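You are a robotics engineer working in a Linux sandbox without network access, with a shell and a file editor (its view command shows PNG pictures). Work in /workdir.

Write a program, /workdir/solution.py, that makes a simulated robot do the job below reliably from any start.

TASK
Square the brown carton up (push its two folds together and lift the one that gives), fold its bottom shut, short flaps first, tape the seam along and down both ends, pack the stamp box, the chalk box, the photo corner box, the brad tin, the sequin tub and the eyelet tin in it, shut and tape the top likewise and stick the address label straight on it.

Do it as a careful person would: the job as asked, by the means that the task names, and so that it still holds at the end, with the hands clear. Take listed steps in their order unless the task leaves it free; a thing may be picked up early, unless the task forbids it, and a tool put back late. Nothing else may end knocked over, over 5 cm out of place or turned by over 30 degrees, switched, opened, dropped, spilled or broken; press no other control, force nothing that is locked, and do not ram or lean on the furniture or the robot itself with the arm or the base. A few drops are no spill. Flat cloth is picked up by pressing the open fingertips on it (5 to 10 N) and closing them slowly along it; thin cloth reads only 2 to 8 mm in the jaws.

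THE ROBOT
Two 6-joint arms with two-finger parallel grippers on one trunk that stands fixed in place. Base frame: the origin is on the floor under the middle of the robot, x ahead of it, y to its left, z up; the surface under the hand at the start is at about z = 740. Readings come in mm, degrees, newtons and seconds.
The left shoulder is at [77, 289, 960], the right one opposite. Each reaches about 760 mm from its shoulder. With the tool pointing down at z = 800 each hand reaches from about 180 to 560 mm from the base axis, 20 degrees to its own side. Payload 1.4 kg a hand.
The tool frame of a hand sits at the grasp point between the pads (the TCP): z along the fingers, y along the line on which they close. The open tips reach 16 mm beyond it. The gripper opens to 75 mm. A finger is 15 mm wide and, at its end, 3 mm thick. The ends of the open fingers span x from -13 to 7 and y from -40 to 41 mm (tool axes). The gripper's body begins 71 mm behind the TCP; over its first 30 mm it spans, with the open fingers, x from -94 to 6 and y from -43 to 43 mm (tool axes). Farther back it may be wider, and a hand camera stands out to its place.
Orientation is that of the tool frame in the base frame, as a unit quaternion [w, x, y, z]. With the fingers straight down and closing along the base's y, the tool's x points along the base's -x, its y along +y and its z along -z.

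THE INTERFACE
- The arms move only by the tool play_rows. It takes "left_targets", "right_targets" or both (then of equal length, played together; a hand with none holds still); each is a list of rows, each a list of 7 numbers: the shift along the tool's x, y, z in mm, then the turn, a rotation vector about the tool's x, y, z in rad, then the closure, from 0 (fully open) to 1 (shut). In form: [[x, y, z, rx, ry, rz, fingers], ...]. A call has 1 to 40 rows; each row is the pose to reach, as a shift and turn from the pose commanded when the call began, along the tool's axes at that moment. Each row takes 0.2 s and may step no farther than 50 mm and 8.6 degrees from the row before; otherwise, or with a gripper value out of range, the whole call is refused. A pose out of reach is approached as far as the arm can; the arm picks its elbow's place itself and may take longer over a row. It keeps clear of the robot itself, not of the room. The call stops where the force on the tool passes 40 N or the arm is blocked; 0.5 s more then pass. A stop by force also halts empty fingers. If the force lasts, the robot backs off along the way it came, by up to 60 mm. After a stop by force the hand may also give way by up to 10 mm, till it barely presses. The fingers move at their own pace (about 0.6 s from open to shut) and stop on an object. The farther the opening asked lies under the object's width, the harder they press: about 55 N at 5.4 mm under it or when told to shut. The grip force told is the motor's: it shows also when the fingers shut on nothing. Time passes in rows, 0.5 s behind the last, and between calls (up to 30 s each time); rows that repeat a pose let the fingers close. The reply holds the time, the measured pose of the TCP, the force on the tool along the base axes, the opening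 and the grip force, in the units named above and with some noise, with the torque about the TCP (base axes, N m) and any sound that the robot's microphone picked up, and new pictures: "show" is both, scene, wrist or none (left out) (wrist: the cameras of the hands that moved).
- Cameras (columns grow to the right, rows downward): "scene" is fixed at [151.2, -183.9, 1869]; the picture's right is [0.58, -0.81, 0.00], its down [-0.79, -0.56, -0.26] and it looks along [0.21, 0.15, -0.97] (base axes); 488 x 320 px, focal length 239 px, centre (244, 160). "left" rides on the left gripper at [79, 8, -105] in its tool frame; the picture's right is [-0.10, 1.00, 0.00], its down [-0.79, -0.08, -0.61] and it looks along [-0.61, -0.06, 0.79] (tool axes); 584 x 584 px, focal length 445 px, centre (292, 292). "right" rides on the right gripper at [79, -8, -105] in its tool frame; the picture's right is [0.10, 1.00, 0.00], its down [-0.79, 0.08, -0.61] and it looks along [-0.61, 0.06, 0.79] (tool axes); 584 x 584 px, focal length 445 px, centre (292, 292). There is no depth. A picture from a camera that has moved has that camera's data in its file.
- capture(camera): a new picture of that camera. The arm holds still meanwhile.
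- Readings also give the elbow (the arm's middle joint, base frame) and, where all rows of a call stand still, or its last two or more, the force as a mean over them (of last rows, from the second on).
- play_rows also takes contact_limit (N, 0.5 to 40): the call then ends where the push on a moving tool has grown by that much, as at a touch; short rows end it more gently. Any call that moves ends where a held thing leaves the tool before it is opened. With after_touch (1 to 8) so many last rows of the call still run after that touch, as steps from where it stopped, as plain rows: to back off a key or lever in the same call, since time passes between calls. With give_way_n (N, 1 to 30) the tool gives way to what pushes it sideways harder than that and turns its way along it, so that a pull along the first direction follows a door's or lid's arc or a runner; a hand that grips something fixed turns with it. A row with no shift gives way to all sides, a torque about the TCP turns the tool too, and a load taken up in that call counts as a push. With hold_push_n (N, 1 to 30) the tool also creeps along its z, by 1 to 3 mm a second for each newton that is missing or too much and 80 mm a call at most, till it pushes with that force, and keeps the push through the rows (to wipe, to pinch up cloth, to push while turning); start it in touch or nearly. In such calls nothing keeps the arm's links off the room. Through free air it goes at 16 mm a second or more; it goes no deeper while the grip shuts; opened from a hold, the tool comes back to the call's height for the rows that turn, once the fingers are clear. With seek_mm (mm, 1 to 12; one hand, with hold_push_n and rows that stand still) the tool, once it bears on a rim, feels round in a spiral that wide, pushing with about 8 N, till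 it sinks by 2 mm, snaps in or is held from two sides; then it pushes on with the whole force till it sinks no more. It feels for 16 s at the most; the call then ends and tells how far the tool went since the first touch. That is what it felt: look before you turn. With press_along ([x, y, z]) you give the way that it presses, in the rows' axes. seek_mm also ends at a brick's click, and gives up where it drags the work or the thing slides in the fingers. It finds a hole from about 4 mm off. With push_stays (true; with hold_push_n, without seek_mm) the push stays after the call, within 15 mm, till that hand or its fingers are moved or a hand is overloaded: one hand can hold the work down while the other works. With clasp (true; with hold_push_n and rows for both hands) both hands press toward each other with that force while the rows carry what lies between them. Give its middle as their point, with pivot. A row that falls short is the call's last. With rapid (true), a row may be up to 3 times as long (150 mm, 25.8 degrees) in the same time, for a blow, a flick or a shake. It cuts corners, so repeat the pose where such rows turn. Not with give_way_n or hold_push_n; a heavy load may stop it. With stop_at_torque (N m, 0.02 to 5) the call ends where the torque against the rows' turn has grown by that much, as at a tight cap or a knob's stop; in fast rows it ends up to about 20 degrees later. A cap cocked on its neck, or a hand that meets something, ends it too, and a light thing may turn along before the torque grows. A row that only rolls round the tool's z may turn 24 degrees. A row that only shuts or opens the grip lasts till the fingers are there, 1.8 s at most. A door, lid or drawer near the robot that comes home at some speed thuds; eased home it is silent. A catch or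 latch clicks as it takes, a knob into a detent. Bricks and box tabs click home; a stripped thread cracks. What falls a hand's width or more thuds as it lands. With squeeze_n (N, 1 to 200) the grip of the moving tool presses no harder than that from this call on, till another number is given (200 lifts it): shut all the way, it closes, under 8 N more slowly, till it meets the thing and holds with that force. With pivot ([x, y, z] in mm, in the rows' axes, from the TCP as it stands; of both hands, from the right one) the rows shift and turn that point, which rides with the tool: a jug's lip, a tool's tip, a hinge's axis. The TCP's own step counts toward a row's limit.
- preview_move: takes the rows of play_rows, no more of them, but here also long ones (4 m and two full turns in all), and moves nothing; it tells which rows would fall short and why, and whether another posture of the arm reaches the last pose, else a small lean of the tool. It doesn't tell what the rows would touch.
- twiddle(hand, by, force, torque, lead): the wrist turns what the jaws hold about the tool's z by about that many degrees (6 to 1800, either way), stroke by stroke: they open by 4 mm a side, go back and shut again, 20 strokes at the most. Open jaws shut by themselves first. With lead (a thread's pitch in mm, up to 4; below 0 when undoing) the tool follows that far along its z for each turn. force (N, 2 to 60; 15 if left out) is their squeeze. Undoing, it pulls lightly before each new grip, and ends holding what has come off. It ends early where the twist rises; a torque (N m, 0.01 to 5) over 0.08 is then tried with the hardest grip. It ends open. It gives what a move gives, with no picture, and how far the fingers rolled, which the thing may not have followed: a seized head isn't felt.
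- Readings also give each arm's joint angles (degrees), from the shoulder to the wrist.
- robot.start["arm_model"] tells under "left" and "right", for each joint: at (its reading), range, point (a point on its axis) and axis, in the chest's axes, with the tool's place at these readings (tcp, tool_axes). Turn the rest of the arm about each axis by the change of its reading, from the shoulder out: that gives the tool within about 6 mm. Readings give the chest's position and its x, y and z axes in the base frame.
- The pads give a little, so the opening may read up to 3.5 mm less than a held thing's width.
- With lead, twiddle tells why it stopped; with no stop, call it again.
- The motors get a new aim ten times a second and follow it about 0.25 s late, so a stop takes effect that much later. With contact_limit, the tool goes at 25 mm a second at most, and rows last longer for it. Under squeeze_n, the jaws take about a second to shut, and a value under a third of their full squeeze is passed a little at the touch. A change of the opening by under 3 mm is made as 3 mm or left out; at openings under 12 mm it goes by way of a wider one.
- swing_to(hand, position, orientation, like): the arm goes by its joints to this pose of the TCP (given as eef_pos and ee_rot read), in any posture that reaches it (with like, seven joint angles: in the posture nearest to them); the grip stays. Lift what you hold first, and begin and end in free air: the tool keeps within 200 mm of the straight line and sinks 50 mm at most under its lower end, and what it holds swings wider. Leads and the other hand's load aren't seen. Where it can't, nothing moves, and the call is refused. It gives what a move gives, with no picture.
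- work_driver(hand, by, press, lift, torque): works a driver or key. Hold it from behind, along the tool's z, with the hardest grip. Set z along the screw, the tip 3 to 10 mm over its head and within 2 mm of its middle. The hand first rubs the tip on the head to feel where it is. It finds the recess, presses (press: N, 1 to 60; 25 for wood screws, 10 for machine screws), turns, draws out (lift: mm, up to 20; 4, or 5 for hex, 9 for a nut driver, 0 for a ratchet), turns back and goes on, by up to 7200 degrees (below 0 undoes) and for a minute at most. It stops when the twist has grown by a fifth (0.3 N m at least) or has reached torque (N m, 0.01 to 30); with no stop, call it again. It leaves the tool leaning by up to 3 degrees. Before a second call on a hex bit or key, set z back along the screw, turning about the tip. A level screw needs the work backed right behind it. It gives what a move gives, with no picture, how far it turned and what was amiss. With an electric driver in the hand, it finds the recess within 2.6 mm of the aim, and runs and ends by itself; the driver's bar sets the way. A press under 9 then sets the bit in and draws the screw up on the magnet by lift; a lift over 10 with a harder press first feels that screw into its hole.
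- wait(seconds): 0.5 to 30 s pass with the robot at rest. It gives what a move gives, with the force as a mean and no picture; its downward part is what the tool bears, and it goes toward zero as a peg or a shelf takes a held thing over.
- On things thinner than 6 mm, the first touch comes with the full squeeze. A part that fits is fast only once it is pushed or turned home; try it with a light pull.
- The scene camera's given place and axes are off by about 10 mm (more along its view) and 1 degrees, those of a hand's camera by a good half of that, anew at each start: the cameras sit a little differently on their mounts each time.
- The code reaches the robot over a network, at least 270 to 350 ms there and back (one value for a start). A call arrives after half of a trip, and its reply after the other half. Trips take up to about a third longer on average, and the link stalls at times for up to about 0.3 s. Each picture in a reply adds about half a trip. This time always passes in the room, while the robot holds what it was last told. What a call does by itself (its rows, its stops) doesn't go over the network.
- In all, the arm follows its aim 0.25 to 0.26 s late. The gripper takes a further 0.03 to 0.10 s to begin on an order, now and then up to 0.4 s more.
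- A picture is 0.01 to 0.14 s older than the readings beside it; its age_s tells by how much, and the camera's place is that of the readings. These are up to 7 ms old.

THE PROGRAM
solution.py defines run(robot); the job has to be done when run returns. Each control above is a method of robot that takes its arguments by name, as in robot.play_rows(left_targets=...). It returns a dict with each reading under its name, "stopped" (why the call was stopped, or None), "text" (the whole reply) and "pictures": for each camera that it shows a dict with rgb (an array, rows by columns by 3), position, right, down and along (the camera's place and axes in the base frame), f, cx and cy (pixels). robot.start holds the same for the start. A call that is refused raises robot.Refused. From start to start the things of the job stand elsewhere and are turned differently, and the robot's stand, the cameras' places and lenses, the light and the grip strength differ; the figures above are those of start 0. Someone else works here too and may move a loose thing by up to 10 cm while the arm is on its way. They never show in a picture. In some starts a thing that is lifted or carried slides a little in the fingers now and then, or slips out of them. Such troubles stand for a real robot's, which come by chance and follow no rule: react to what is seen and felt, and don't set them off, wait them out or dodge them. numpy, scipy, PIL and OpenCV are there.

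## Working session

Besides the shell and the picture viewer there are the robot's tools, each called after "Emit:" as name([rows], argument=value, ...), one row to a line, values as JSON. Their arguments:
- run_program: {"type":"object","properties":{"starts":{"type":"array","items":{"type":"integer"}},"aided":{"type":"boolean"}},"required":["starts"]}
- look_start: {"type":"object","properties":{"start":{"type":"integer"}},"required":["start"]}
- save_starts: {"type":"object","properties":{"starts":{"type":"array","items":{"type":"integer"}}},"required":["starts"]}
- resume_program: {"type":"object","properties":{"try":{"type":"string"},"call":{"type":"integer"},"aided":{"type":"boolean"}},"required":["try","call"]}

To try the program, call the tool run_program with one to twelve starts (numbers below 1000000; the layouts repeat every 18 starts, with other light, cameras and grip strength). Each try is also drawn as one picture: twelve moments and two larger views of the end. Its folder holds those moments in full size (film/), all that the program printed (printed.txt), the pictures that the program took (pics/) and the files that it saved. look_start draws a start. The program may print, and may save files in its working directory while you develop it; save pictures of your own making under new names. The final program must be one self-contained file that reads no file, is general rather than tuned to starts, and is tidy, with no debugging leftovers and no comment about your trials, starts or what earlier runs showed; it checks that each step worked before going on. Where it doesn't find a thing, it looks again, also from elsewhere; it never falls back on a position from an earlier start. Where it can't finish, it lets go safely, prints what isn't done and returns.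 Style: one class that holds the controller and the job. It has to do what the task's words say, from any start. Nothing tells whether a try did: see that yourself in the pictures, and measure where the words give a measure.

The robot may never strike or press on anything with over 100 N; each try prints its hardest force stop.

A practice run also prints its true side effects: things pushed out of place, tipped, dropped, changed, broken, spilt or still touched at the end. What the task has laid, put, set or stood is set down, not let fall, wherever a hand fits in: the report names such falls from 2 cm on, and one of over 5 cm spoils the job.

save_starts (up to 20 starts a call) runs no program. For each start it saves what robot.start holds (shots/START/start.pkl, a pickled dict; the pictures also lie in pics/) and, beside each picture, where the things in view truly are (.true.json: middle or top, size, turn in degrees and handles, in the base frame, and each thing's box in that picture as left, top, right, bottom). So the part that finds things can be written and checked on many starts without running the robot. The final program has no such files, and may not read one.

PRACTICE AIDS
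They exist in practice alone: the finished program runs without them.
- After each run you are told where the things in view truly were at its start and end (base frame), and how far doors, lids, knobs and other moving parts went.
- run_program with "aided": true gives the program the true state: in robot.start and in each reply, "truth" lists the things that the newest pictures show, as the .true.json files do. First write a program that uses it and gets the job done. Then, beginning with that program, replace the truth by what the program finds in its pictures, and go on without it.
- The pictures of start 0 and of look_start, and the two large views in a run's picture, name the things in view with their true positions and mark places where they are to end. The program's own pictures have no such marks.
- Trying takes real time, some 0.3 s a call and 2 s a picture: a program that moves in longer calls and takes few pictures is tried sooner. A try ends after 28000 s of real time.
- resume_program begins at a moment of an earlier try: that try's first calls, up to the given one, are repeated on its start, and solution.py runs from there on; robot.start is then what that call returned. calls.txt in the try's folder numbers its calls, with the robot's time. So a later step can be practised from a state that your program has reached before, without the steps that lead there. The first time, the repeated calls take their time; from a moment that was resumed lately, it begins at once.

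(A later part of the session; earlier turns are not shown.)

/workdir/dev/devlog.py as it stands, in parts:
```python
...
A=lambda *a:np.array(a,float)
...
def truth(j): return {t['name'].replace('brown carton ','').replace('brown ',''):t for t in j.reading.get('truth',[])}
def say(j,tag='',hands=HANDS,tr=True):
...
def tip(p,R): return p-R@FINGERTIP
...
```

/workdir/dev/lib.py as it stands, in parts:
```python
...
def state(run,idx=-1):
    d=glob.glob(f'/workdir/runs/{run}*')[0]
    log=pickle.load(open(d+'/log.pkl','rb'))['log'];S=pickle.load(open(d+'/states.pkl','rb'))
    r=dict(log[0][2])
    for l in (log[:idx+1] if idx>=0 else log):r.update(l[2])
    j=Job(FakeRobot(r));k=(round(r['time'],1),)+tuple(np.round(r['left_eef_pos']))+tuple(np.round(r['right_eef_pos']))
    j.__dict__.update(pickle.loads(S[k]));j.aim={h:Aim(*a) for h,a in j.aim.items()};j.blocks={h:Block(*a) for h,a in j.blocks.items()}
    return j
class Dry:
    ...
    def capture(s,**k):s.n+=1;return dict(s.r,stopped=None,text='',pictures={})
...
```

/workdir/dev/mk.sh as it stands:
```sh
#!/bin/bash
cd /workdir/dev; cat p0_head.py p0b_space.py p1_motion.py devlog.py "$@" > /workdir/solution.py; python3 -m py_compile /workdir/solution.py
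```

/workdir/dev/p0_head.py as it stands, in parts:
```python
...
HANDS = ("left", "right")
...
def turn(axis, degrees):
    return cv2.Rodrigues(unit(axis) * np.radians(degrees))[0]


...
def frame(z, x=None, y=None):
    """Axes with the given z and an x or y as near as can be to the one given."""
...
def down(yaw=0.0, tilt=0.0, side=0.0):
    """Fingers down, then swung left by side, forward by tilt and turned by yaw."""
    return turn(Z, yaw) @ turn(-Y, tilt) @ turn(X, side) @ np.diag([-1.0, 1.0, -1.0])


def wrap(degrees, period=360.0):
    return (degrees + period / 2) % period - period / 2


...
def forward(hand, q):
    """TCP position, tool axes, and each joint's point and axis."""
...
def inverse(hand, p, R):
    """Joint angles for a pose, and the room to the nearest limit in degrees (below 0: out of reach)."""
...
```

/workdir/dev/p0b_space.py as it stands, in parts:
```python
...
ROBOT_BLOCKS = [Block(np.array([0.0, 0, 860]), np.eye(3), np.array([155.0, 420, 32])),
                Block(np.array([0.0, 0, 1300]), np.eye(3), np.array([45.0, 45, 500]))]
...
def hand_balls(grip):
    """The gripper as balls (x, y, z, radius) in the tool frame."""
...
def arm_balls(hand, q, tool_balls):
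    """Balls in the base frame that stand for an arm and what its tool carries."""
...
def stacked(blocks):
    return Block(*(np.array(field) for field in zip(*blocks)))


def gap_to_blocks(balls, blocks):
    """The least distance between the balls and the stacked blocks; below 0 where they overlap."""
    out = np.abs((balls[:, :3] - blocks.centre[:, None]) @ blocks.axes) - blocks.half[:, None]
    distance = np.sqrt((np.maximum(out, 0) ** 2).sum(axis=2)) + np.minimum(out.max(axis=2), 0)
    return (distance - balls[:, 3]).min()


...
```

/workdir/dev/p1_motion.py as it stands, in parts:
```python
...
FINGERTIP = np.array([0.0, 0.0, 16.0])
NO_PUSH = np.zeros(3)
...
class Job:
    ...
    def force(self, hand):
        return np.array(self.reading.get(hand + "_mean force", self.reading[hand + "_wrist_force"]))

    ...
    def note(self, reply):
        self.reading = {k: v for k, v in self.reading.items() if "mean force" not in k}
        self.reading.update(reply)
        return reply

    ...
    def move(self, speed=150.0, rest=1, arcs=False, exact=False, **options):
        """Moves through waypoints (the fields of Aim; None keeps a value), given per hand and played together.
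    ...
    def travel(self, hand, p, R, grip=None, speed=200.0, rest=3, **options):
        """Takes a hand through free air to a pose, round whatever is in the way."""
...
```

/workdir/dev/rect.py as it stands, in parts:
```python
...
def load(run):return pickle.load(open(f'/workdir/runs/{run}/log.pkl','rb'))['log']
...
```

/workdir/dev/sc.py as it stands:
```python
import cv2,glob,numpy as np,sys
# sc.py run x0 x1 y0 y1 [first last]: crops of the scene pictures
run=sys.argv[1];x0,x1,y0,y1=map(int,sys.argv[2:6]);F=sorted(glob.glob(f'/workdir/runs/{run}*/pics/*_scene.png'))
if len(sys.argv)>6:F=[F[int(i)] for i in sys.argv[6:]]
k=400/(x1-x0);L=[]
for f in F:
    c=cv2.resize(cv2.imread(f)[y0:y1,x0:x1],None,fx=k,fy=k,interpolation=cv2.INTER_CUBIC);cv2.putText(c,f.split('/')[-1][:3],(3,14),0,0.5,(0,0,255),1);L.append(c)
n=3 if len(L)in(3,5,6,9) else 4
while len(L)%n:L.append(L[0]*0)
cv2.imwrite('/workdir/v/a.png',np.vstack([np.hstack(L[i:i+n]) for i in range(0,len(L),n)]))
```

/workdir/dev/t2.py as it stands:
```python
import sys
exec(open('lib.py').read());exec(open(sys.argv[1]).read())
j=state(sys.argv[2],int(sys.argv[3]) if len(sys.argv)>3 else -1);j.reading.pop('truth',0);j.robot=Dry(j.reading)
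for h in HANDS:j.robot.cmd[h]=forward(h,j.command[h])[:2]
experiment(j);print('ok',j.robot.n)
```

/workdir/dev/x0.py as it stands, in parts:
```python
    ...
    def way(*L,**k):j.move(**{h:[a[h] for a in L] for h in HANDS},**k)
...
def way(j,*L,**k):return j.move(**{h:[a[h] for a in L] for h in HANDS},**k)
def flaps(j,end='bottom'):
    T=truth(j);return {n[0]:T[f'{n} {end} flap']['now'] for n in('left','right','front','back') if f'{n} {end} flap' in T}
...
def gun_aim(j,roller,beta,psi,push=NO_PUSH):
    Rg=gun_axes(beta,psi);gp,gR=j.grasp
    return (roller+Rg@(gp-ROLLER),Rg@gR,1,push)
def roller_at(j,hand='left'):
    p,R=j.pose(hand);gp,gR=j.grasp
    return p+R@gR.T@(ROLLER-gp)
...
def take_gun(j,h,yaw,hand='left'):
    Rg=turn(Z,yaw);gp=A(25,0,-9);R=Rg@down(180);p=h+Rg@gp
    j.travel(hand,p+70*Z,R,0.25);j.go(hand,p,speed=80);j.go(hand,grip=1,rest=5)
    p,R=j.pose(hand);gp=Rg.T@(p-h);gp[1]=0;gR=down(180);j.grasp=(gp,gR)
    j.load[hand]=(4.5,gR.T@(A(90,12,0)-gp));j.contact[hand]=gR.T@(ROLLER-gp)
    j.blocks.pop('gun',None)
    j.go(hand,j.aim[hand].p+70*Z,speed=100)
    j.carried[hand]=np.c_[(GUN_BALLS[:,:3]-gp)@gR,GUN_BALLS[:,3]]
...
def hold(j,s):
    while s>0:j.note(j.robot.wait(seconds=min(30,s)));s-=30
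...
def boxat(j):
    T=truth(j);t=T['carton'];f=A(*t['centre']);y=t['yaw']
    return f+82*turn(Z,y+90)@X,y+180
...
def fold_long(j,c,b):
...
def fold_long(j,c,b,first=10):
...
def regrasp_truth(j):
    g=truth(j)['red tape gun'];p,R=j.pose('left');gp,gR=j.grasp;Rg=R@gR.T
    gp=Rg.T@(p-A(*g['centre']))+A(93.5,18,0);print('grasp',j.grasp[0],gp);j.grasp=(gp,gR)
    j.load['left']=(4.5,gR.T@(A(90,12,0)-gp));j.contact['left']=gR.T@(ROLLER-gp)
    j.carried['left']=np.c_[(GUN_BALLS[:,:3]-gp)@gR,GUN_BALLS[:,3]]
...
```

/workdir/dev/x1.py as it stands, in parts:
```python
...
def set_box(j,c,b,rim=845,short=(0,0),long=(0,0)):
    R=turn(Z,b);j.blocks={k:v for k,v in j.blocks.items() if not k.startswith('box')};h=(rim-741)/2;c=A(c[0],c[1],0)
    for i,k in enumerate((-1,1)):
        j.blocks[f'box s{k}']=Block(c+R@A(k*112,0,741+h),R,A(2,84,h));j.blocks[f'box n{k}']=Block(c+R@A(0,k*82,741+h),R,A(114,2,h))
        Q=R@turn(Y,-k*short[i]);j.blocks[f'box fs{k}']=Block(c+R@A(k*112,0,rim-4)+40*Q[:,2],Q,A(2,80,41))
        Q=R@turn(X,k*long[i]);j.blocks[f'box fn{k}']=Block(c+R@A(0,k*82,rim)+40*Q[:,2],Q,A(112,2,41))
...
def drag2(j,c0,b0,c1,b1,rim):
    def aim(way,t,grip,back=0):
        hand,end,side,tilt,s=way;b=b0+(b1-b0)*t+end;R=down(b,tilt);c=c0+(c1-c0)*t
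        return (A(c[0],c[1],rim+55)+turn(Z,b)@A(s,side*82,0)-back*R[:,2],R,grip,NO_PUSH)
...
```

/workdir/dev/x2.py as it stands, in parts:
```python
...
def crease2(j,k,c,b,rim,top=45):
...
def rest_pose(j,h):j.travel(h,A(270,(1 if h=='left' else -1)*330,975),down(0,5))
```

```bash
cd /workdir/dev; cat >> x2.py <<'E'
def short_aims(c,yaw,al,rho=58,off=0,F=0):
    Rz=turn(Z,yaw);o={};a=np.radians(al)
    for h,s in(('left',1),('right',-1)):
        l=np.radians(np.interp(al,[0,90,150],[50,35,22]));nrm=A(0,s*np.cos(a),np.sin(a))
        R=Rz@frame(A(0.1,-s*np.sin(l),-np.cos(l)),x=s*Y)
        p=c+Rz@(A(0,s*112,0)+rho*A(0,-s*np.sin(a),np.cos(a))+(4+off)*nrm)
        o[h]=(tip(p,R),R,1,-F*Rz@nrm)
    return o
E
cat > e35.py <<'E'
def experiment(j):
    c,b=A(389,12,841),-63;yaw=b+90
    rest_pose(j,'right')
    set_box(j,c,b,short=(20,20))
    S=lambda a,**k:short_aims(c,yaw,a,**k)
    for h in HANDS:j.contact[h]=FINGERTIP
    for h in('right','left'):j.travel(h,*S(10,off=22)[h][:3])
    way(j,*[S(a,F=np.interp(a,[15,50],[0,4.5])) for a in np.linspace(10,90,7)],speed=60,rest=2,show='scene',exact=True);say(j,'90')
    way(j,*[S(a,F=4.5) for a in np.linspace(90,140,5)],speed=60,rest=2,show='scene');say(j,'140');hold(j,60);j.note(j.robot.capture(camera='scene'));say(j,'140')
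    way(j,*[S(a,F=np.interp(a,[90,140],[0,4.5])) for a in np.linspace(140,75,5)],speed=80,show='scene');say(j,'rest')
    s=turn(Z,yaw)@Y
    j.move(**{h:[(j.aim[h].p+k*40*s+90*Z,)] for h,k in(('left',1),('right',-1))},speed=100)
    set_box(j,c,b,short=(85,85))
    rest_pose(j,'left');rest_pose(j,'right')
    drag2(j,c,b,A(415,100,0),32,845)
    c,b=boxat(j);b=32+wrap(b-32,180);print(c,b);set_box(j,c,b,short=(85,85))
    rest_pose(j,'left')
    for k in(1,3):rest_pose(j,crease2(j,k,c,b,845))
    j.note(j.robot.capture(camera='scene'));c,b=boxat(j);b=32+wrap(b-32,180);print(c,b);set_box(j,c,b,short=(85,85),long=(18,18))
    c[2]=845;fold_long(j,c,b)
E
./mk.sh x0.py x1.py x2.py e35.py
```

```text
(no output)
```

Emit:
resume_program(try="086_start10", call=250, aided=true)

```text
start 10: the program ran to its end; ended at 998 s after 43 calls; force stops 0; side effects: none; picture: runs/087_start10/film.png
truly, at the start (base frame, mm): brown carton middle [425.0, 120.0, 743.0], turned -90.0 degrees; stamp box middle [292.0, -210.0, 756.0], turned -115.0 degrees; brown carton inside top [380.0, 120.0, 825.0], turned -90.0 degrees; chalk box middle [455.0, -221.0, 752.0], turned 52.0 degrees; photo corner box middle [447.0, -447.0, 757.0], turned -46.0 degrees; brad tin middle [598.0, -246.0, 752.0], turned -57.0 degrees; sequin tub middle [318.0, -399.0, 759.0], turned -71.0 degrees; eyelet tin middle [584.0, 459.0, 755.0], turned -74.0 degrees; address label middle [545.0, -358.0, 815.0], turned -90.0 degrees; brown carton left bottom flap middle [338.0, 150.0, 750.0], turned to 0.0 degrees (shut 90.0, open 0.0); brown carton front bottom flap middle [334.0, 120.0, 743.0], turned to 0.0 degrees (shut 90.0, open 0.0); brown carton left wall middle [425.0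, 150.0, 750.0], turned to 2.0 degrees (shut 90.0, open 0.0); brown carton back bottom flap middle [334.0, -40.0, 753.0], turned to 0.0 degrees (shut 90.0, open 0.0); brown carton back wall middle [425.0, -40.0, 753.0], turned to 178.0 degrees (shut 90.0, open 0.0); brown carton left top flap middle [512.0, 150.0, 750.0], turned to 0.0 degrees (shut 90.0, open 0.0); brown carton front top flap middle [516.0, 120.0, 743.0], turned to 0.0 degrees (shut 90.0, open 0.0)
truly, at the end (base frame, mm): brown carton middle [300.0, 353.0, 793.0], turned 38.0 degrees; brown carton inside top [350.0, 288.0, 749.0], turned 38.0 degrees; address label middle [545.0, -358.0, 815.0], turned -90.0 degrees; brown carton back top flap middle [397.0, 231.0, 885.0], turned to 10.1 degrees (shut 90.0, open 0.0); brown carton front top flap middle [320.0, 328.0, 868.0], turned to 53.0 degrees (shut 90.0, open 0.0); brown carton left top flap middle [294.0, 246.0, 842.0], turned to 87.8 degrees (shut 90.0, open 0.0); brown carton right top flap middle [407.0, 333.0, 842.0], turned to 86.9 degrees (shut 90.0, open 0.0); brown carton back wall middle [402.0, 225.0, 794.0], turned to 90.7 degrees (shut 90.0, open 0.0); brown carton left wall middle [262.0, 220.0, 794.0], turned to 89.3 degrees (shut 90.0, open 0.0); brown carton right wall middle [439.0, 358.0, 793.0], turned to 89.3 degrees (shut 90.0, open 0.0); red tape gun middle [316.0, 543.0, 769.0], turned 90.0 degrees; carton leaflet middle [744.0, 40.0, 873.0], turned -90.0 degrees
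truly, parts that move: brown carton left bottom flap turns from 90 (shut) to 0 (open) degrees: 0 at the start, 0 to 89.8 on the way, 89.8 at the end; brown carton front bottom flap turns from 90 (shut) to 0 (open) degrees: 0 at the start, 0 to 90.1 on the way, 90 at the end; brown carton left wall turns from 90 (shut) to 0 (open) degrees: 2 at the start, 2 to 89.3 on the way, 89.3 at the end; brown carton back bottom flap turns from 90 (shut) to 0 (open) degrees: 0 at the start, 0 to 90 on the way, 89.9 at the end; brown carton back wall turns from 90 (shut) to 0 (open) degrees: 178 at the start, 90.7 to 178 on the way, 90.7 at the end; brown carton left top flap turns from 90 (shut) to 0 (open) degrees: 0 at the start, -1 to 138.9 on the way, 87.8 at the end; brown carton front top flap turns from 90 (shut) to 0 (open) degrees: 0 at the start, -43.8 to 90.3 on the way, 53 at the end; brown carton back top flap turns from 90 (shut) to 0 (open) degrees: -0.5 at the start, -0.5 to 22 on the way, 10.1 at the end
 -59. 813.] e[-2.5 -0.2 -1. ] er1.1 F[-1.  2.  6.] w0
      bB:90 bW:92 lB:90 lT:139 lW:88 rB:90 rT:139 rW:88 carton[462.0, 49.0, 794.0] y-63.0 t90
[8 140] t=887 | l p[358.  77. 818.] e[ 5.9 -4.4  3.9] er1.0 F[ 0. -1.  4.] w0 | r p[416. -57. 808.] e[-7.1  1.3 -6. ] er1.3 F[-2.  3.  5.] w0
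      bB:90 bW:92 lB:90 lT:139 lW:88 rB:90 rT:139 rW:88 carton[462.0, 49.0, 794.0] y-63.0 t90
[9 rest] t=890 | l p[358.  67. 876.] e[ 0.6 -3.6  3.1] er0.9 F[ 4. -6. -0.] w0 | r p[418. -49. 875.] e[-0.2 -0.9  2.4] er0.5 F[-1.  0. -4.] w0
      bT:-0 fT:0 lB:90 lT:84 lW:88 rB:90 rT:84 rW:88 carton[462.0, 49.0, 794.0] y-63.0 t90
('left', 0, 1, 30, -90) 39.5
[18 dragged] t=919 | l p[270. 109. 953.] e[-0.   3.5  0.6] er0.3 F[ 2. -0. -5.] w38
      bB:90 bT:-0 bW:92 fB:90 fT:-0 lB:90 lT:84 lW:88 rT:84 carton[375.0, 171.0, 794.0] y31.0 t90
[332.8 241.3 794. ] 31.0
(1, ('left', 180, 30, -90)) 26
[23 crease1] t=935 | l p[386. 316. 867.] e[ -2.1  -8.1 -16.9] er2.9 F[-7.  5.  0.] w0
      bB:90 fB:90 fT:-0 lB:90 lT:84 lW:88 rB:90 rW:88 carton[375.0, 171.0, 794.0] y31.0 t90
[26 free] t=942 | l p[358. 315. 947.] e[-1.3  0.5  0.1] er0.6 F[ 1.  2. -5.] w38
      bT:-0 fB:90 fT:-0 lT:84 lW:88 rB:90 rT:84 rW:88 carton[375.0, 171.0, 794.0] y31.0 t90
(3, ('left', 0, 30, 0)) 29
[31 crease3] t=958 | l p[354. 205. 884.] e[-1.5  0.8 -0.1] er1.0 F[-2. -2. 10.] w3
      bT:-0 fB:90 fT:-44 lB:90 lT:84 lW:88 rB:90 rT:84 rW:88 carton[374.0, 172.0, 794.0] y31.0 t89
[34 free] t=965 | l p[334. 183. 948.] e[ 1.4 -0.5  1.4] er0.4 F[ 1.  2. -5.] w38
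      bT:-0 bW:92 fB:90 fT:-18 lB:90 lT:84 lW:88 rT:84 rW:88 carton[374.0, 172.0, 794.0] y31.0 t90
[331.8 242.3 794. ] 31.0
  TEXT 39 left hand out of reach, approached as far as the arm can: row 1 (row 1: the arm would meet the robot's body; short by 7.0 mm and 2.0 degrees)
[39 40] t=977 | l p[272. 333. 927.] e[-0.2 -0.6 -0.9] er0.4 F[4. 3. 3.] w0 | r p[378. 146. 921.] e[-0.8  0.8 -0.4] er0.2 F[-7. -9.  1.] w0
      bB:90 bT:5 bW:92 fT:-15 lB:90 lT:84 lW:88 rW:88 carton[372.0, 318.0, 793.0] y12.0 t89
[40 long] t=982 | l p[300. 264. 861.] e[-14.6   4.6  -0.3] er4.8 F[-6.  8. 19.] w0 | r p[411. 193. 881.] e[ 74.1 -24.6  21.5] er14.5 F[  5. -11.  15.] w0
      bT:21 bW:91 fB:90 fT:90 lB:90 lT:90 lW:89 carton[328.0, 330.0, 794.0] y49.0 t90
[42 rest] t=996 | l p[293. 291. 914.] e[-2.4 -1.7 -2.1] er3.0 F[ 2. -2. -5.] w0 | r p[360. 190. 912.] e[ 3.3  4.6 -2.2] er2.6 F[7. 9. 0.] w0
      bT:10 bW:91 fT:53 lB:90 lT:88 lW:89 rT:87 carton[300.0, 353.0, 793.0] y38.0 t90
```

```bash
cd /workdir/dev; cat >> x2.py <<'E'
def btruth(j,c,b):
    j.note(j.robot.capture(camera='scene'));t=truth(j)['carton'];b=b+wrap(t['yaw']-b,180);f=A(*t['centre']);u=turn(Z,b)@Y
    o=min((f+k*82*u for k in(-1,1)),key=lambda x:np.linalg.norm((x-c)[:2]));print('box',o,b);return o,b
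E
cat > e35.py <<'E'
def experiment(j):
    c,b=btruth(j,A(415,100,0),32);set_box(j,c,b,short=(85,85))
    rest_pose(j,'left')
    for k in(1,3):rest_pose(j,crease2(j,k,c,b,845))
    c,b=btruth(j,c,b);set_box(j,c,b,short=(85,85),long=(18,18))
    c[2]=845;fold_long(j,c,b)
    c,b=btruth(j,c,b);set_box(j,c,b,short=(85,85),long=(53,53))
    j.travel('right',A(400,-220,1000),down(60,50),0)
    take_gun(j,A(316,543,769)+turn(Z,90)@A(-93.5,-18,0),90)
E
./mk.sh x0.py x1.py x2.py e35.py
```

```text
(no output)
```

Emit:
resume_program(try="087_start10", call=268, aided=true)

```text
start 10: the program ran to its end; ended at 1023 s after 32 calls; force stops 0; side effects: swap gun is still touched; picture: runs/088_start10/film.png
truly, at the start (base frame, mm): brown carton middle [425.0, 120.0, 743.0], turned -90.0 degrees; stamp box middle [292.0, -210.0, 756.0], turned -115.0 degrees; brown carton inside top [380.0, 120.0, 825.0], turned -90.0 degrees; chalk box middle [455.0, -221.0, 752.0], turned 52.0 degrees; photo corner box middle [447.0, -447.0, 757.0], turned -46.0 degrees; brad tin middle [598.0, -246.0, 752.0], turned -57.0 degrees; sequin tub middle [318.0, -399.0, 759.0], turned -71.0 degrees; eyelet tin middle [584.0, 459.0, 755.0], turned -74.0 degrees; address label middle [545.0, -358.0, 815.0], turned -90.0 degrees; brown carton left bottom flap middle [338.0, 150.0, 750.0], turned to 0.0 degrees (shut 90.0, open 0.0); brown carton front bottom flap middle [334.0, 120.0, 743.0], turned to 0.0 degrees (shut 90.0, open 0.0); brown carton left wall middle [425.0, 150.0, 750.0], turned to 2.0 degrees (shut 90.0, open 0.0); brown carton back bottom flap middle [334.0, -40.0, 753.0], turned to 0.0 degrees (shut 90.0, open 0.0); brown carton back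 wall middle [425.0, -40.0, 753.0], turned to 178.0 degrees (shut 90.0, open 0.0); brown carton left top flap middle [512.0, 150.0, 750.0], turned to 0.0 degrees (shut 90.0, open 0.0); brown carton front top flap middle [516.0, 120.0, 743.0], turned to 0.0 degrees (shut 90.0, open 0.0)
truly, at the end (base frame, mm): brown carton middle [378.0, 176.0, 794.0], turned 30.0 degrees; address label middle [545.0, -358.0, 815.0], turned -90.0 degrees; red tape gun middle [317.0, 543.0, 839.0], turned 90.0 degrees; brown carton back top flap middle [444.0, 62.0, 869.0], turned to 53.1 degrees (shut 90.0, open 0.0); label feeder middle [571.0, -358.0, 777.0], turned -90.0 degrees; brown carton left top flap middle [358.0, 69.0, 842.0], turned to 87.4 degrees (shut 90.0, open 0.0); brown carton front top flap middle [394.0, 148.0, 869.0], turned to 53.1 degrees (shut 90.0, open 0.0); brown carton back wall middle [461.0, 34.0, 794.0], turned to 90.1 degrees (shut 90.0, open 0.0); brown carton left wall middle [323.0, 48.0, 794.0], turned to 89.9 degrees (shut 90.0, open 0.0); brown carton back bottom flap middle [440.0, 70.0, 743.0], turned to 90.0 degrees (shut 90.0, open 0.0)
truly, parts that move: brown carton left bottom flap turns from 90 (shut) to 0 (open) degrees: 0 at the start, 0 to 0 on the way, 0 at the end; brown carton front bottom flap turns from 90 (shut) to 0 (open) degrees: 0 at the start, 0 to 0 on the way, 0 at the end; brown carton left wall turns from 90 (shut) to 0 (open) degrees: 2 at the start, 2 to 89.9 on the way, 89.9 at the end; brown carton back bottom flap turns from 90 (shut) to 0 (open) degrees: 0 at the start, 0 to 90 on the way, 90 at the end; brown carton back wall turns from 90 (shut) to 0 (open) degrees: 178 at the start, 90.1 to 178 on the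 way, 90.1 at the end; brown carton left top flap turns from 90 (shut) to 0 (open) degrees: 0 at the start, 0 to 138.9 on the way, 87.4 at the end; brown carton front top flap turns from 90 (shut) to 0 (open) degrees: 0 at the start, -1.5 to 90.3 on the way, 53.1 at the end; brown carton back top flap turns from 90 (shut) to 0 (open) degrees: -0.5 at the start, -0.5 to 90.3 on the way, 53.1 at the end
state 0.0 /workdir/runs/087_start10/states.pkl
box [417.2 100.7 794. ] 31.0
(1, ('right', 180, 45, 0)) 28
[6 crease1] t=938 | r p[394. 136. 883.] e[-0.9 -1.5 -1.2] er1.0 F[-3. -2. 10.] w3
      bT:-0 fT:43 lT:87 lW:89 rT:86 rW:89 carton[377.0, 164.0, 794.0] y31.0 t90
[9 free] t=946 | r p[357. 126. 943.] e[2.5 2.9 5.2] er0.8 F[ 7.  6. -1.] w38
      bT:-0 fT:17 lT:84 lW:89 rT:84 rW:89 carton[377.0, 167.0, 794.0] y31.0 t90
(3, ('left', 0, 30, 0)) 29
[14 crease3] t=964 | l p[434.  63. 882.] e[-5.6 -1.1 -1.6] er1.8 F[ 2. -5.  4.] w3
      bT:43 fT:17 lT:86 lW:90 carton[373.0, 176.0, 794.0] y30.0 t90
[17 free] t=971 | l p[417.  44. 948.] e[0.2 0.4 1.3] er0.4 F[ 0.  1. -5.] w38
      bT:18 fT:17 lT:84 lW:90 carton[377.0, 175.0, 794.0] y30.0 t90
box [418. 104. 794.] 30.0
[22 40] t=986 | l p[384. 145. 910.] e[-2.8 -0.9  0.5] er0.5 F[-8.  6.  2.] w0 | r p[435.  54. 910.] e[-1.8 -1.   1.5] er0.8 F[10.  0.  2.] w0
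      bT:38 fT:38 lT:86 lW:90 carton[378.0, 176.0, 794.0] y30.0 t90
[23 long] t=989 | l p[398. 122. 861.] e[-3.4  0.1 -0.4] er1.0 F[-6.  4.  5.] w0 | r p[422.  81. 862.] e[0.1 1.8 2.1] er0.9 F[ 1. -1.  8.] w0
      bT:90 fT:90 lT:90 lW:90 carton[378.0, 176.0, 794.0] y30.0 t90
[25 rest] t=1003 | l p[382. 154. 915.] e[ 0.1 -1.4 -0.8] er0.2 F[ 8. -4. -1.] w0 | r p[443.  46. 915.] e[ 1.1 -0.3  0.6] er0.5 F[-1.  1. -5.] w0
      bT:53 fT:53 lT:87 lW:90 carton[378.0, 176.0, 794.0] y30.0 t90
box [419. 105. 794.] 30.0
```

```bash
cd /workdir/dev; grep -n "def experiment" -A22 ../runs/073*/solution.py | cut -c1-220; grep -n "def experiment" -A22 ../runs/074*/solution.py | cut -c1-220; cat ../runs/07[345]*/printed.txt | cut -c1-170
```

```text
663:def experiment(j):
664-    j.note(j.robot.capture(camera='scene'));c,b=boxat(j);c[2]=926;b=wrap(b);print(c,b)
665-    s,n,G,rep=taping(j,c,b);rep('start')
666-    R=down(b+25,55);B=lambda out,F:(tip(c-(114+out)*s-40*Z,R),R,1,F*s)
667-    j.move(right=[B(45,0)],left=[G(100,10,-128,0,-6)],speed=30,rest=2,show='scene');rep('less')
668-    for ds in(110,118,126,132):
669-        j.move(left=[G(ds,10,-128,0,-4)],speed=30,rest=2,show='scene');rep('edge')
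670-        if roller_at(j)[2]-c[2]<-6:break
671-    j.move(left=[G(120,-12,-132,0,0),G(80,-12,-148,-1,0)],speed=30,rest=2,show='scene');rep('pull')
672-    c,b=boxat(j);c[2]=926;b=wrap(b);s,n,G,rep=taping(j,c,b)
673-    j.move(left=[G(126,-15,-152,-3,-1.5),G(126,-25,-152,-6,-1.5)],right=[B(0,3),B(0,6)],speed=30,rest=2,show='scene');rep('wall')
674-    j.move(left=[G(126,-75,-152,-6,-1.5)],speed=30,rest=2,show='scene');rep('down')
675-    for psi in(-140,-125,-110):
676-        j.move(left=[G(126,-75,psi,-5,-1.5)],speed=30,rest=2,show='scene');rep('cut')
677-        if 'snap' in j.reading['text']:break
663:def experiment(j):
664-    j.note(j.robot.capture(camera='scene'));c,b=boxat(j);c[2]=926;b=wrap(b);print(c,b)
665-    s,n,G,rep=taping(j,c,b);rep('start')
666-    for dz in(-85,-95,-105):
667-        j.move(left=[G(132,dz,-110,-3,-2)],speed=30,rest=2,show='scene');rep('down')
668-        if 'snap' in j.reading['text']:break
669-    for ds in(150,175):
670-        j.move(left=[G(ds,-80,-110)],speed=30,rest=2,show='scene');rep('away')
671-    j.go('right',j.aim['right'].p-30*s,push=NO_PUSH)
672-    j.travel('right',*look_pose('right',c+90*s,300,60,35),0,show='both')
state 0.0 /workdir/runs/072_start10/states.pkl
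[450.5 122.5 926. ] 32.0
[1 start] s97 n-11 z4 e 25 -8 F -16 1 RFz -0 gap 28 90.0 90.3 90.2 [407.0, 192.0, 873.0] -148.0 90 []
[2 less] s101 n-2 z5 e 1 -5 F 14 5 RFz -1 gap 77 90.0 90.3 90.2 [407.0, 192.0, 873.0] -148.0 90 []
[3 edge] s121 n1 z-5 e 11 -15 F -16 -8 RFz -1 gap 61 90.0 90.3 90.2 [406.0, 192.0, 873.0] -148.0 90 []
[4 edge] s128 n1 z-7 e 10 -17 F -17 -9 RFz -1 gap 47 90.0 90.3 90.2 [406.0, 192.0, 873.0] -148.0 90 []
[5 pull] s78 n0 z-6 e -2 6 F 2 0 RFz -1 gap 48 90.0 90.3 90.2 [372.0, 172.0, 873.0] -148.0 90 []
  TEXT 6 heard: rip
[6 wall] s121 n2 z-26 e -5 -1 F 5 -0 RFz 1 gap 31 90.0 90.3 90.2 [377.0, 176.0, 873.0] -148.0 90 []
  TEXT 7 heard: rip
[7 down] s122 n2 z-74 e -4 1 F 5 0 RFz 1 gap 20 90.0 90.3 90.1 [379.0, 176.0, 874.0] -148.0 90 []
[8 cut] s122 n2 z-88 e -4 -13 F 20 -6 RFz 1 gap 71 90.0 90.3 90.1 [382.0, 172.0, 882.0] -147.0 90 []
[9 cut] s134 n-1 z-73 e 8 2 F 19 -2 RFz 1 gap 90 90.0 90.2 90.1 [382.0, 169.0, 873.0] -145.0 90 []
[10 cut] s142 n-7 z-55 e 16 20 F 15 2 RFz 1 gap 97 90.0 90.2 90.1 [382.0, 169.0, 873.0] -145.0 90 []
state 1.0 /workdir/runs/073_start10/states.pkl
[429.  101.8 926. ] 35.0
[1 start] s131 n-6 z-55 e 16 20 F 15 2 RFz 2 gap 97 90.0 90.2 90.1 [382.0, 169.0, 873.0] -145.0 90 []
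[2 down] s142 n-7 z-66 e 10 19 F -4 1 RFz 1 gap 87 90.0 90.2 90.1 [382.0, 169.0, 873.0] -145.0 90 []
[3 down] s149 n-9 z-71 e 17 24 F 5 6 RFz 1 gap 77 90.0 90.3 90.0 [382.0, 169.0, 873.0] -145.0 90 []
[4 down] s157 n-11 z-77 e 25 28 F 5 7 RFz 1 gap 67 90.0 90.3 90.0 [382.0, 169.0, 873.0] -145.0 90 []
[5 away] s162 n-5 z-70 e 12 10 F -10 -4 RFz -0 gap 92 90.0 90.3 90.0 [390.0, 177.0, 873.0] -146.0 90 []
[6 away] s177 n-2 z-77 e 2 3 F -12 -6 RFz -0 gap 78 90.0 90.3 90.0 [395.0, 181.0, 873.0] -147.0 90 []
Traceback (most recent call last):
  File "solution.py", line 469, in run
  File "solution.py", line 672, in experiment
  File "solution.py", line 411, in travel
<run_path>.Trouble: the right hand cannot reach [ 439.   43. 1041.]

state 0.0 /workdir/runs/073_start10/states.pkl
[420.5 106.5 926. ] 32.0
[1 start] s115 n1 z-25 e -5 -0 F 5 1 RFz 2 gap 31 90.0 90.3 90.2 [377.0, 176.0, 873.0] -148.0 90 []
  TEXT 2 heard: rip
[2 down] s115 n2 z-51 e -9 -1 F -2 -1 RFz 1 gap 31 90.0 90.3 90.1 [378.0, 176.0, 874.0] -148.0 90 []
[3 cut-140] s117 n1 z-56 e -7 -6 F 20 -6 RFz 1 gap 79 90.0 90.3 90.1 [380.0, 174.0, 875.0] -147.0 90 []
  TEXT 4 heard: snap
[4 cut-130] s119 n-0 z-53 e -6 -5 F 18 -5 RFz 1 gap 85 90.0 90.2 90.1 [381.0, 174.0, 873.0] -147.0 90 []
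[6 away] s158 n4 z-43 e 3 5 F -13 -7 RFz -2 gap 76 90.0 90.2 90.1 [355.0, 161.0, 873.0] -149.0 90 []
```

```bash
cd /workdir/dev; cat >> x2.py <<'E'
def tape_seam(j,c,b,end='top'):
    s=turn(Z,b)@X;n=turn(Z,b)@Y;c=c.copy()
    def G(ds,dz,psi,Fs=0,Fz=0):return gun_aim(j,c+ds*s+dz*Z,b,psi,Fs*s+Fz*Z)
    def at():r=roller_at(j)-c;return r@s,r[2]
    def rep(tag):
        T=truth(j);r=roller_at(j)-c;F=j.force('left');g=T.get('red tape gun')
        print(f"[{j.robot.n} {tag}] s{r@s:.0f} n{r@n:.0f} z{r[2]:.0f} F {F@s:.0f} {F[2]:.0f}",*flaps(j,end).values(),*((T['carton']['centre'],T['carton']['yaw'],T['carton']['tilt']) if 'carton' in T else ''))
    K=dict(speed=30,rest=2,show='scene')
    j.travel('left',*G(-160,-50,-66)[:3],show='scene')
    if 'red tape gun' in truth(j):regrasp_truth(j)
    R=down(b+45,55);H=lambda dz,F,g=0:(tip(c+78*s+dz*Z,R),R,g,-F*Z)
    j.contact['right']=FINGERTIP
    j.travel('right',*H(75,0)[:3])
    j.move(right=[H(40,2),H(20,7),H(10,9),H(4,11,0.5)],speed=60,rest=4,show='scene');rep('holder')
    j.move(left=[G(-143,-55,-66),G(-130,-55,-66),G(-126,-55,-66,6.5)],speed=40,rest=3,show='scene',exact=True);rep('wall')
    c+=s*(at()[0]+126)
    j.move(left=[G(-126,-35,-67,6,1),G(-126,-12,-68,5,1.5),G(-126,4,-70,4,1)],**K);rep('up')
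    for dz in(10,16,22):
        if at()[0]>-112:break
        j.move(left=[G(-126,dz,-70,4)],**K);rep('up')
    j.move(left=[G(-100,12,-74,2,-3),G(-90,12,-78,2,-8),G(-70,12,-85,1,-8)],**K);rep('top')
    p=j.aim['right'].p
    j.move(right=[(p,None,None,-5*Z),(p+6*Z,None,None,NO_PUSH),(p+60*Z,)],speed=60,rest=2,show='scene');rep('holder off')
    R=down(b+25,55);B=lambda out,F:(tip(c-(114+out)*s-40*Z,R),R,1,F*s)
    j.travel('right',A(330,-260,960),down(40,40),1)
    j.move(left=[G(-20,12,-105,1,-8),G(40,12,-122,1,-8),G(85,12,-128,0,-8)],speed=40,rest=2,show='scene');rep('along')
    j.travel('right',*B(45,0)[:3])
    for ds in(100,110,118,126,132):
        j.move(left=[G(ds,10,-128,0,-4.5)],**K);rep('edge')
        if at()[1]<-6:break
    j.move(left=[G(126,-15,-152,-3,-1.5),G(126,-25,-152,-6,-1.5)],right=[B(0,3),B(0,6)],**K);rep('wall')
    j.move(left=[G(124,-50,-152,-6,-1.5)],**K);rep('down')
    for psi,dz in((-140,-50),(-130,-48),(-120,-46),(-110,-44),(-100,-40)):
        j.move(left=[G(124+max(0,psi+132)*.45,dz,psi,-5,0)],**K);rep(f'cut{psi}')
        if 'snap' in j.reading['text']:break
    j.move(left=[(j.aim['left'].p,None,None,NO_PUSH),(j.aim['left'].p+30*s,)],right=[(j.aim['right'].p,None,None,NO_PUSH),(j.aim['right'].p-30*s,)],speed=60,show='scene');rep('away')
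E
cat > e36.py <<'E'
def experiment(j):
    tape_seam(j,A(419,105,847),30)
E
python3 t2.py e36.py 088 | cut -c1-100 | tail -5
```

```text
Traceback (most recent call last):
  File "/workdir/dev/t2.py", line 5, in <module>
    experiment(j);print('ok',j.robot.n)
    ~~~~~~~~~~^^^
  File "<string>", line 2, in experiment
  File "<string>", line 876, in tape_seam
  File "<string>", line 448, in travel
  File "<string>", line 412, in move
  File "<string>", line 321, in play
Trouble: the left hand cannot reach [186. -41. 976.]
```

```bash
cd /workdir/dev; python3 - <<'E'
exec(open('lib.py').read())
j=state('088');print(j.grasp[0])
def G(c,b,ds,dz,psi):return gun_aim(j,c+ds*turn(Z,b)@X+dz*Z,b,psi)
def info(c,b,*a):
    p,R=G(c,b,*a)[:2];q,room=inverse('left',p,R)
    own=arm_balls('left',q,np.vstack([hand_balls(1),j.carried['left']]))
    return f"{room:.0f}/{gap_to_blocks(own,stacked(ROBOT_BLOCKS)):.0f}"
for c,b in((A(419,105,847),30),(A(440,105,847),30),(A(460,125,847),30),(A(430,125,847),40),(A(400,100,847),45),(A(420,100,847),45),(A(400,60,847),50)):
  for z in(847,926):
    c[2]=z
    print(c,b,[info(c,b,*a) for a in((-150,-55,-66),(-126,-55,-66),(-126,10,-70),(-70,12,-85),(40,12,-122),(126,10,-128),(126,-15,-152),(126,-50,-152),(150,-46,-120))])
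print(np.degrees(inverse('left',*G(A(419,105,847),30,-160,-50,-66)[:2])[0]))
E
```

```text
[ 24.8   0.  -10. ]
[419. 105. 847.] 30 ['8/-11', '7/10', '17/32', '24/105', '26/132', '20/112', '12/73', '12/67', '21/110']
[419. 105. 926.] 30 ['20/18', '19/32', '33/81', '41/124', '26/135', '20/116', '8/82', '10/79', '21/117']
[440. 105. 847.] 30 ['9/10', '8/31', '19/50', '27/124', '26/129', '21/106', '2/59', '2/53', '21/104']
[440. 105. 926.] 30 ['20/32', '20/49', '34/98', '43/128', '26/133', '18/109', '-3/57', '0/63', '21/111']
[460. 125. 847.] 30 ['7/30', '6/51', '18/68', '28/132', '24/126', '19/98', '-10/42', '-10/36', '19/97']
[460. 125. 926.] 30 ['19/48', '18/67', '34/113', '44/129', '24/130', '7/98', '-14/56', '-11/50', '18/103']
[430. 125. 847.] 40 ['17/9', '14/27', '23/62', '26/128', '32/135', '25/119', '21/86', '21/79', '25/116']
[430. 125. 926.] 40 ['26/39', '24/61', '37/76', '42/126', '32/137', '25/124', '21/97', '21/93', '25/124']
[400. 100. 847.] 45 ['19/-14', '18/3', '30/36', '27/105', '40/138', '30/129', '25/103', '25/96', '31/127']
[400. 100. 926.] 45 ['36/6', '33/23', '44/36', '43/127', '40/139', '30/133', '25/115', '25/111', '31/133']
[420. 100. 847.] 45 ['19/6', '18/23', '31/52', '29/120', '41/137', '31/126', '26/99', '26/92', '31/123']
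[420. 100. 926.] 45 ['36/23', '33/40', '45/52', '45/130', '41/138', '31/131', '26/110', '26/106', '31/130']
[400.  60. 847.] 50 ['24/-5', '23/10', '41/30', '35/106', '41/139', '40/133', '30/111', '24/104', '33/131']
[400.  60. 926.] 50 ['43/7', '43/21', '49/30', '50/109', '53/138', '40/137', '33/123', '33/119', '40/136']
[-82.5  -6.9  75.4 -68.6  22.5  24. ]
```

```bash
cd /workdir/dev; sed -i 's/G(-160,-50,-66)/G(-150,-50,-66)/' x2.py; cat > e35.py <<'E'
def experiment(j):
    c,b=btruth(j,A(415,100,0),32);set_box(j,c,b,short=(85,85))
    drag2(j,c,b,A(432,105,0),43,845)
    c,b=btruth(j,c,b);set_box(j,c,b,short=(85,85))
    rest_pose(j,'left')
    for k in(1,3):rest_pose(j,crease2(j,k,c,b,845))
    c,b=btruth(j,c,b);set_box(j,c,b,short=(85,85),long=(18,18))
    c[2]=845;fold_long(j,c,b)
    c,b=btruth(j,c,b);set_box(j,c,b,short=(85,85),long=(53,53))
    j.travel('right',A(400,-220,1000),down(60,50),0)
    take_gun(j,A(316,543,769)+turn(Z,90)@A(-93.5,-18,0),90)
    c[2]=847;tape_seam(j,c,b)
E
./mk.sh x0.py x1.py x2.py e35.py
```

```text
(no output)
```

Emit:
resume_program(try="087_start10", call=268, aided=true)

```text
start 10: the program ran to its end; ended at 1115 s after 60 calls; force stops 0; side effects: swap gun is still touched; picture: runs/089_start10/film.png
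truly, at the start (base frame, mm): brown carton middle [425.0, 120.0, 743.0], turned -90.0 degrees; stamp box middle [292.0, -210.0, 756.0], turned -115.0 degrees; brown carton inside top [380.0, 120.0, 825.0], turned -90.0 degrees; chalk box middle [455.0, -221.0, 752.0], turned 52.0 degrees; photo corner box middle [447.0, -447.0, 757.0], turned -46.0 degrees; brad tin middle [598.0, -246.0, 752.0], turned -57.0 degrees; sequin tub middle [318.0, -399.0, 759.0], turned -71.0 degrees; eyelet tin middle [584.0, 459.0, 755.0], turned -74.0 degrees; address label middle [545.0, -358.0, 815.0], turned -90.0 degrees; brown carton left bottom flap middle [338.0, 150.0, 750.0], turned to 0.0 degrees (shut 90.0, open 0.0); brown carton front bottom flap middle [334.0, 120.0, 743.0], turned to 0.0 degrees (shut 90.0, open 0.0); brown carton left wall middle [425.0, 150.0, 750.0], turned to 2.0 degrees (shut 90.0, open 0.0); brown carton back bottom flap middle [334.0, -40.0, 753.0], turned to 0.0 degrees (shut 90.0, open 0.0); brown carton back wall middle [425.0, -40.0, 753.0], turned to 178.0 degrees (shut 90.0, open 0.0); brown carton left top flap middle [512.0, 150.0, 750.0], turned to 0.0 degrees (shut 90.0, open 0.0); brown carton front top flap middle [516.0, 120.0, 743.0], turned to 0.0 degrees (shut 90.0, open 0.0)
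truly, at the end (base frame, mm): brown carton middle [586.0, 355.0, 793.0], turned 44.0 degrees; address label middle [545.0, -358.0, 815.0], turned -90.0 degrees; red tape gun middle [544.0, 201.0, 945.0], turned -142.0 degrees; brown carton left top flap middle [592.0, 247.0, 842.0], turned to 87.5 degrees (shut 90.0, open 0.0); brown carton back top flap middle [682.0, 257.0, 874.0], turned to 41.7 degrees (shut 90.0, open 0.0); brown carton front top flap middle [610.0, 331.0, 867.0], turned to 54.9 degrees (shut 90.0, open 0.0); brown carton left wall middle [563.0, 218.0, 794.0], turned to 89.9 degrees (shut 90.0, open 0.0); brown carton right top flap middle [694.0, 346.0, 841.0], turned to 87.5 degrees (shut 90.0, open 0.0); brown carton back wall middle [700.0, 237.0, 793.0], turned to 90.1 degrees (shut 90.0, open 0.0); brown carton left bottom flap middle [591.0, 246.0, 747.0], turned to 89.7 degrees (shut 90.0, open 0.0); brown carton back bottom flap middle [671.0, 266.0, 743.0], turned to 89.9 degrees (shut 90.0, open 0.0); brown carton front bottom flap middle [614.0, 325.0, 743.0], turned to 90.0 degrees (shut 90.0, open 0.0); brown carton right wall middle [723.0, 374.0, 792.0], turned to 89.9 degrees (shut 90.0, open 0.0); carton leaflet middle [783.0, 35.0, 873.0], turned -100.0 degrees; label feeder middle [571.0, -358.0, 777.0], turned -90.0 degrees
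truly, parts that move: brown carton left bottom flap turns from 90 (shut) to 0 (open) degrees: 0 at the start, 0 to 89.7 on the way, 89.7 at the end; brown carton front bottom flap turns from 90 (shut) to 0 (open) degrees: 0 at the start, 0 to 90 on the way, 90 at the end; brown carton left wall turns from 90 (shut) to 0 (open) degrees: 2 at the start, 2 to 89.9 on the way, 89.9 at the end; brown carton back bottom flap turns from 90 (shut) to 0 (open) degrees: 0 at the start, 0 to 89.9 on the way, 89.9 at the end; brown carton back wall turns from 90 (shut) to 0 (open) degrees: 178 at the start, 90.1 to 178 on the way, 90.1 at the end; brown carton left top flap turns from 90 (shut) to 0 (open) degrees: 0 at the start, 0 to 90 on the way, 87.5 at the end; brown carton front top flap turns from 90 (shut) to 0 (open) degrees: 0 at the start, -1.4 to 90.3 on the way, 54.9 at the end; brown carton back top flap turns from 90 (shut) to 0 (open) degrees: -0.5 at the start, -0.5 to 88.7 on the way, 41.7 at the end
0 fT:17 lT:86 lW:90 rT:87 rW:90 carton[379.0, 164.0, 794.0] y41.0 t90
[24 free] t=981 | r p[360. -34. 921.] e[-0.2 -0.1 -4.8] er0.1 F[ 6.  4. -2.] w38
      bT:20 bW:90 fB:90 fT:17 lT:84 lW:90 rT:84 rW:90 carton[378.0, 164.0, 794.0] y42.0 t90
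box [432.9 103.1 794. ] 42.0
[29 40] t=995 | l p[392. 137. 910.] e[-2.3 -0.6 -0.1] er0.5 F[-8.  6.  2.] w0 | r p[458.  57. 908.] e[-3.6 -2.1 -0.4] er1.3 F[12.  1.  3.] w0
      bT:40 bW:90 fB:90 fT:37 lT:86 lW:90 rT:86 rW:90 carton[379.0, 164.0, 794.0] y42.0 t90
[30 long] t=999 | l p[409. 117. 861.] e[-3.8  0.1 -0.7] er1.1 F[-6.  5.  6.] w0 | r p[441.  77. 865.] e[-1.  -2.   5.4] er0.5 F[ 2. -0.  7.] w0
      bT:87 bW:90 fB:90 fT:90 lT:90 lW:90 rT:90 rW:90 carton[379.0, 164.0, 794.0] y42.0 t90
[32 rest] t=1012 | l p[387. 144. 916.] e[ 0.1 -1.6 -0.1] er0.3 F[ 7. -5. -1.] w0 | r p[468.  52. 912.] e[-0.   0.4 -2.1] er0.3 F[-13.  -4.  -2.] w0
      bT:52 bW:90 fB:90 fT:53 lT:87 lW:90 rT:87 rW:90 carton[379.0, 164.0, 794.0] y42.0 t90
box [433.9 103.1 794. ] 42.0
grasp [ 25.1   0.  -10.2] [ 16.    0.1 -15.2]
  TEXT 43 stopped in row 11 (right hand): the arm was blocked (hand on something outside); the commanded pose is now the measured one
[43 holder] s-141 n16 z-63 F 1 -1 89.6 89.6 87.5 86.5 [379.0, 164.0, 794.0] 42.0 90
  TEXT 44 heard: rip
[44 wall] s-100 n16 z-63 F -6 -8 89.5 89.5 85.8 84.5 [395.0, 181.0, 794.0] 41.0 90
  TEXT 45 heard: snap, rip
[45 up] s-96 n13 z-1 F -3 -11 89.3 89.3 83.6 82.0 [415.0, 200.0, 794.0] 41.0 90
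  TEXT 46 heard: snap
[46 top] s-98 n82 z-72 F -3 -8 89.3 89.3 82.7 81.0 [415.0, 200.0, 794.0] 41.0 90
[47 holder off] s-99 n82 z-71 F -3 -8 87.4 87.4 53.1 52.4 [415.0, 200.0, 794.0] 41.0 90
[50 along] s43 n19 z-25 F -12 -2 87.7 87.6 56.8 47.6 [518.0, 296.0, 794.0] 45.0 90
[52 edge] s69 n15 z-20 F -12 -3 87.4 87.3 53.0 46.1 [536.0, 313.0, 794.0] 45.0 90
[53 wall] s70 n22 z-7 F -7 3 88.5 88.5 70.5 36.9 [549.0, 319.0, 794.0] 44.0 90
[54 down] s71 n21 z-13 F -1 6 88.7 88.7 73.7 37.5 [549.0, 319.0, 794.0] 44.0 90
[55 cut-140] s56 n19 z-26 F 13 -6 88.7 88.7 73.8 38.1 [549.0, 319.0, 794.0] 44.0 90
[56 cut-130] s47 n17 z-34 F 11 -6 88.6 88.6 72.1 41.4 [549.0, 319.0, 794.0] 44.0 90
[57 cut-120] s42 n19 z-44 F 9 -6 88.5 88.5 69.4 41.6 [549.0, 320.0, 794.0] 44.0 90
[58 cut-110] s39 n21 z-57 F 8 -7 87.8 87.8 59.1 41.7 [549.0, 320.0, 794.0] 44.0 90
[59 cut-100] s45 n19 z-67 F 8 -7 87.4 87.3 53.1 41.7 [549.0, 320.0, 794.0] 44.0 90
[60 away] s135 n1 z-58 F -10 -2 87.5 87.5 54.9 41.7 [586.0, 355.0, 793.0] 44.0 90
```

```bash
cd /workdir/dev; python3 - <<'E'
exec(open('lib.py').read())
for run,idx in(('089',43),('071',None),('068',None),('069',None),('070',None)):
  try:log=pickle.load(open(glob.glob(f'/workdir/runs/{run}*')[0]+'/log.pkl','rb'))['log']
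  except Exception as e:continue
  for i,(n,k,r) in enumerate(log):
    if n=='play_rows' and 'right_targets' in k and abs(k['right_targets'][-1][6]-.5)<.01 and abs(k['right_targets'][0][6])<.01:
        j=state(run,i-1);p0,R0=forward('right',j.command['right'])[:2]
        print(run,i,r['stopped'],r['right_eef_pos'],r['right_wrist_force'],r['right_width'],r['right_joint angles'])
        for row in k['right_targets'][::2]:print('  ',p0+R0@A(*row[:3]),round(np.degrees(np.linalg.norm(row[3:6])),1),row[6])
E
python3 sc.py 089 150 330 60 230 -19 -18 -17 -16 -15 -14
```

```text
089 43 stopped in row 11 (right hand): the arm was blocked (hand on something outside); the commanded pose is now the measured one [495.7, 150.2, 867.4] [-0.8, -0.1, 1.8] 37.7 [37.9, 58.0, 0.0, 58.2, 18.0, 50.4, -33.8]
   [489.  139.6 888.2] 3.1 0.0
   [484.5 134.5 854.2] 5.1 0.0
   [467.8 115.  796.4] 12.7 0.0
   [452.5  98.4 754.8] 18.2 0.5
   [452.5  98.4 754.8] 18.2 0.5
   [452.5  98.4 754.8] 18.2 0.5
071 5 None [480.9, 140.7, 938.2] [2.7, 2.8, 12.1] 37.9 [40.4, 45.1, 0.0, 65.4, 19.6, 62.5, -20.9]
   [485.  134.8 991.8] 1.5 0.0
   [481.5 130.7 966.2] 2.7 0.0
   [466.6 113.8 900.7] 11.4 0.0
   [453.3 100.  850.6] 17.5 0.5
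   [453.3 100.  850.6] 17.5 0.5
   [453.3 100.  850.6] 17.5 0.5
069 5 None [481.7, 141.4, 937.8] [1.0, 1.8, 11.3] 37.9 [40.4, 45.2, 0.0, 65.6, 18.9, 62.5, -20.9]
   [485.  134.8 991.8] 1.5 0.0
   [481.5 130.7 966.2] 2.7 0.0
   [466.6 113.8 900.7] 11.4 0.0
   [453.3 100.  850.6] 17.5 0.5
   [453.3 100.  850.6] 17.5 0.5
   [453.3 100.  850.6] 17.5 0.5
```

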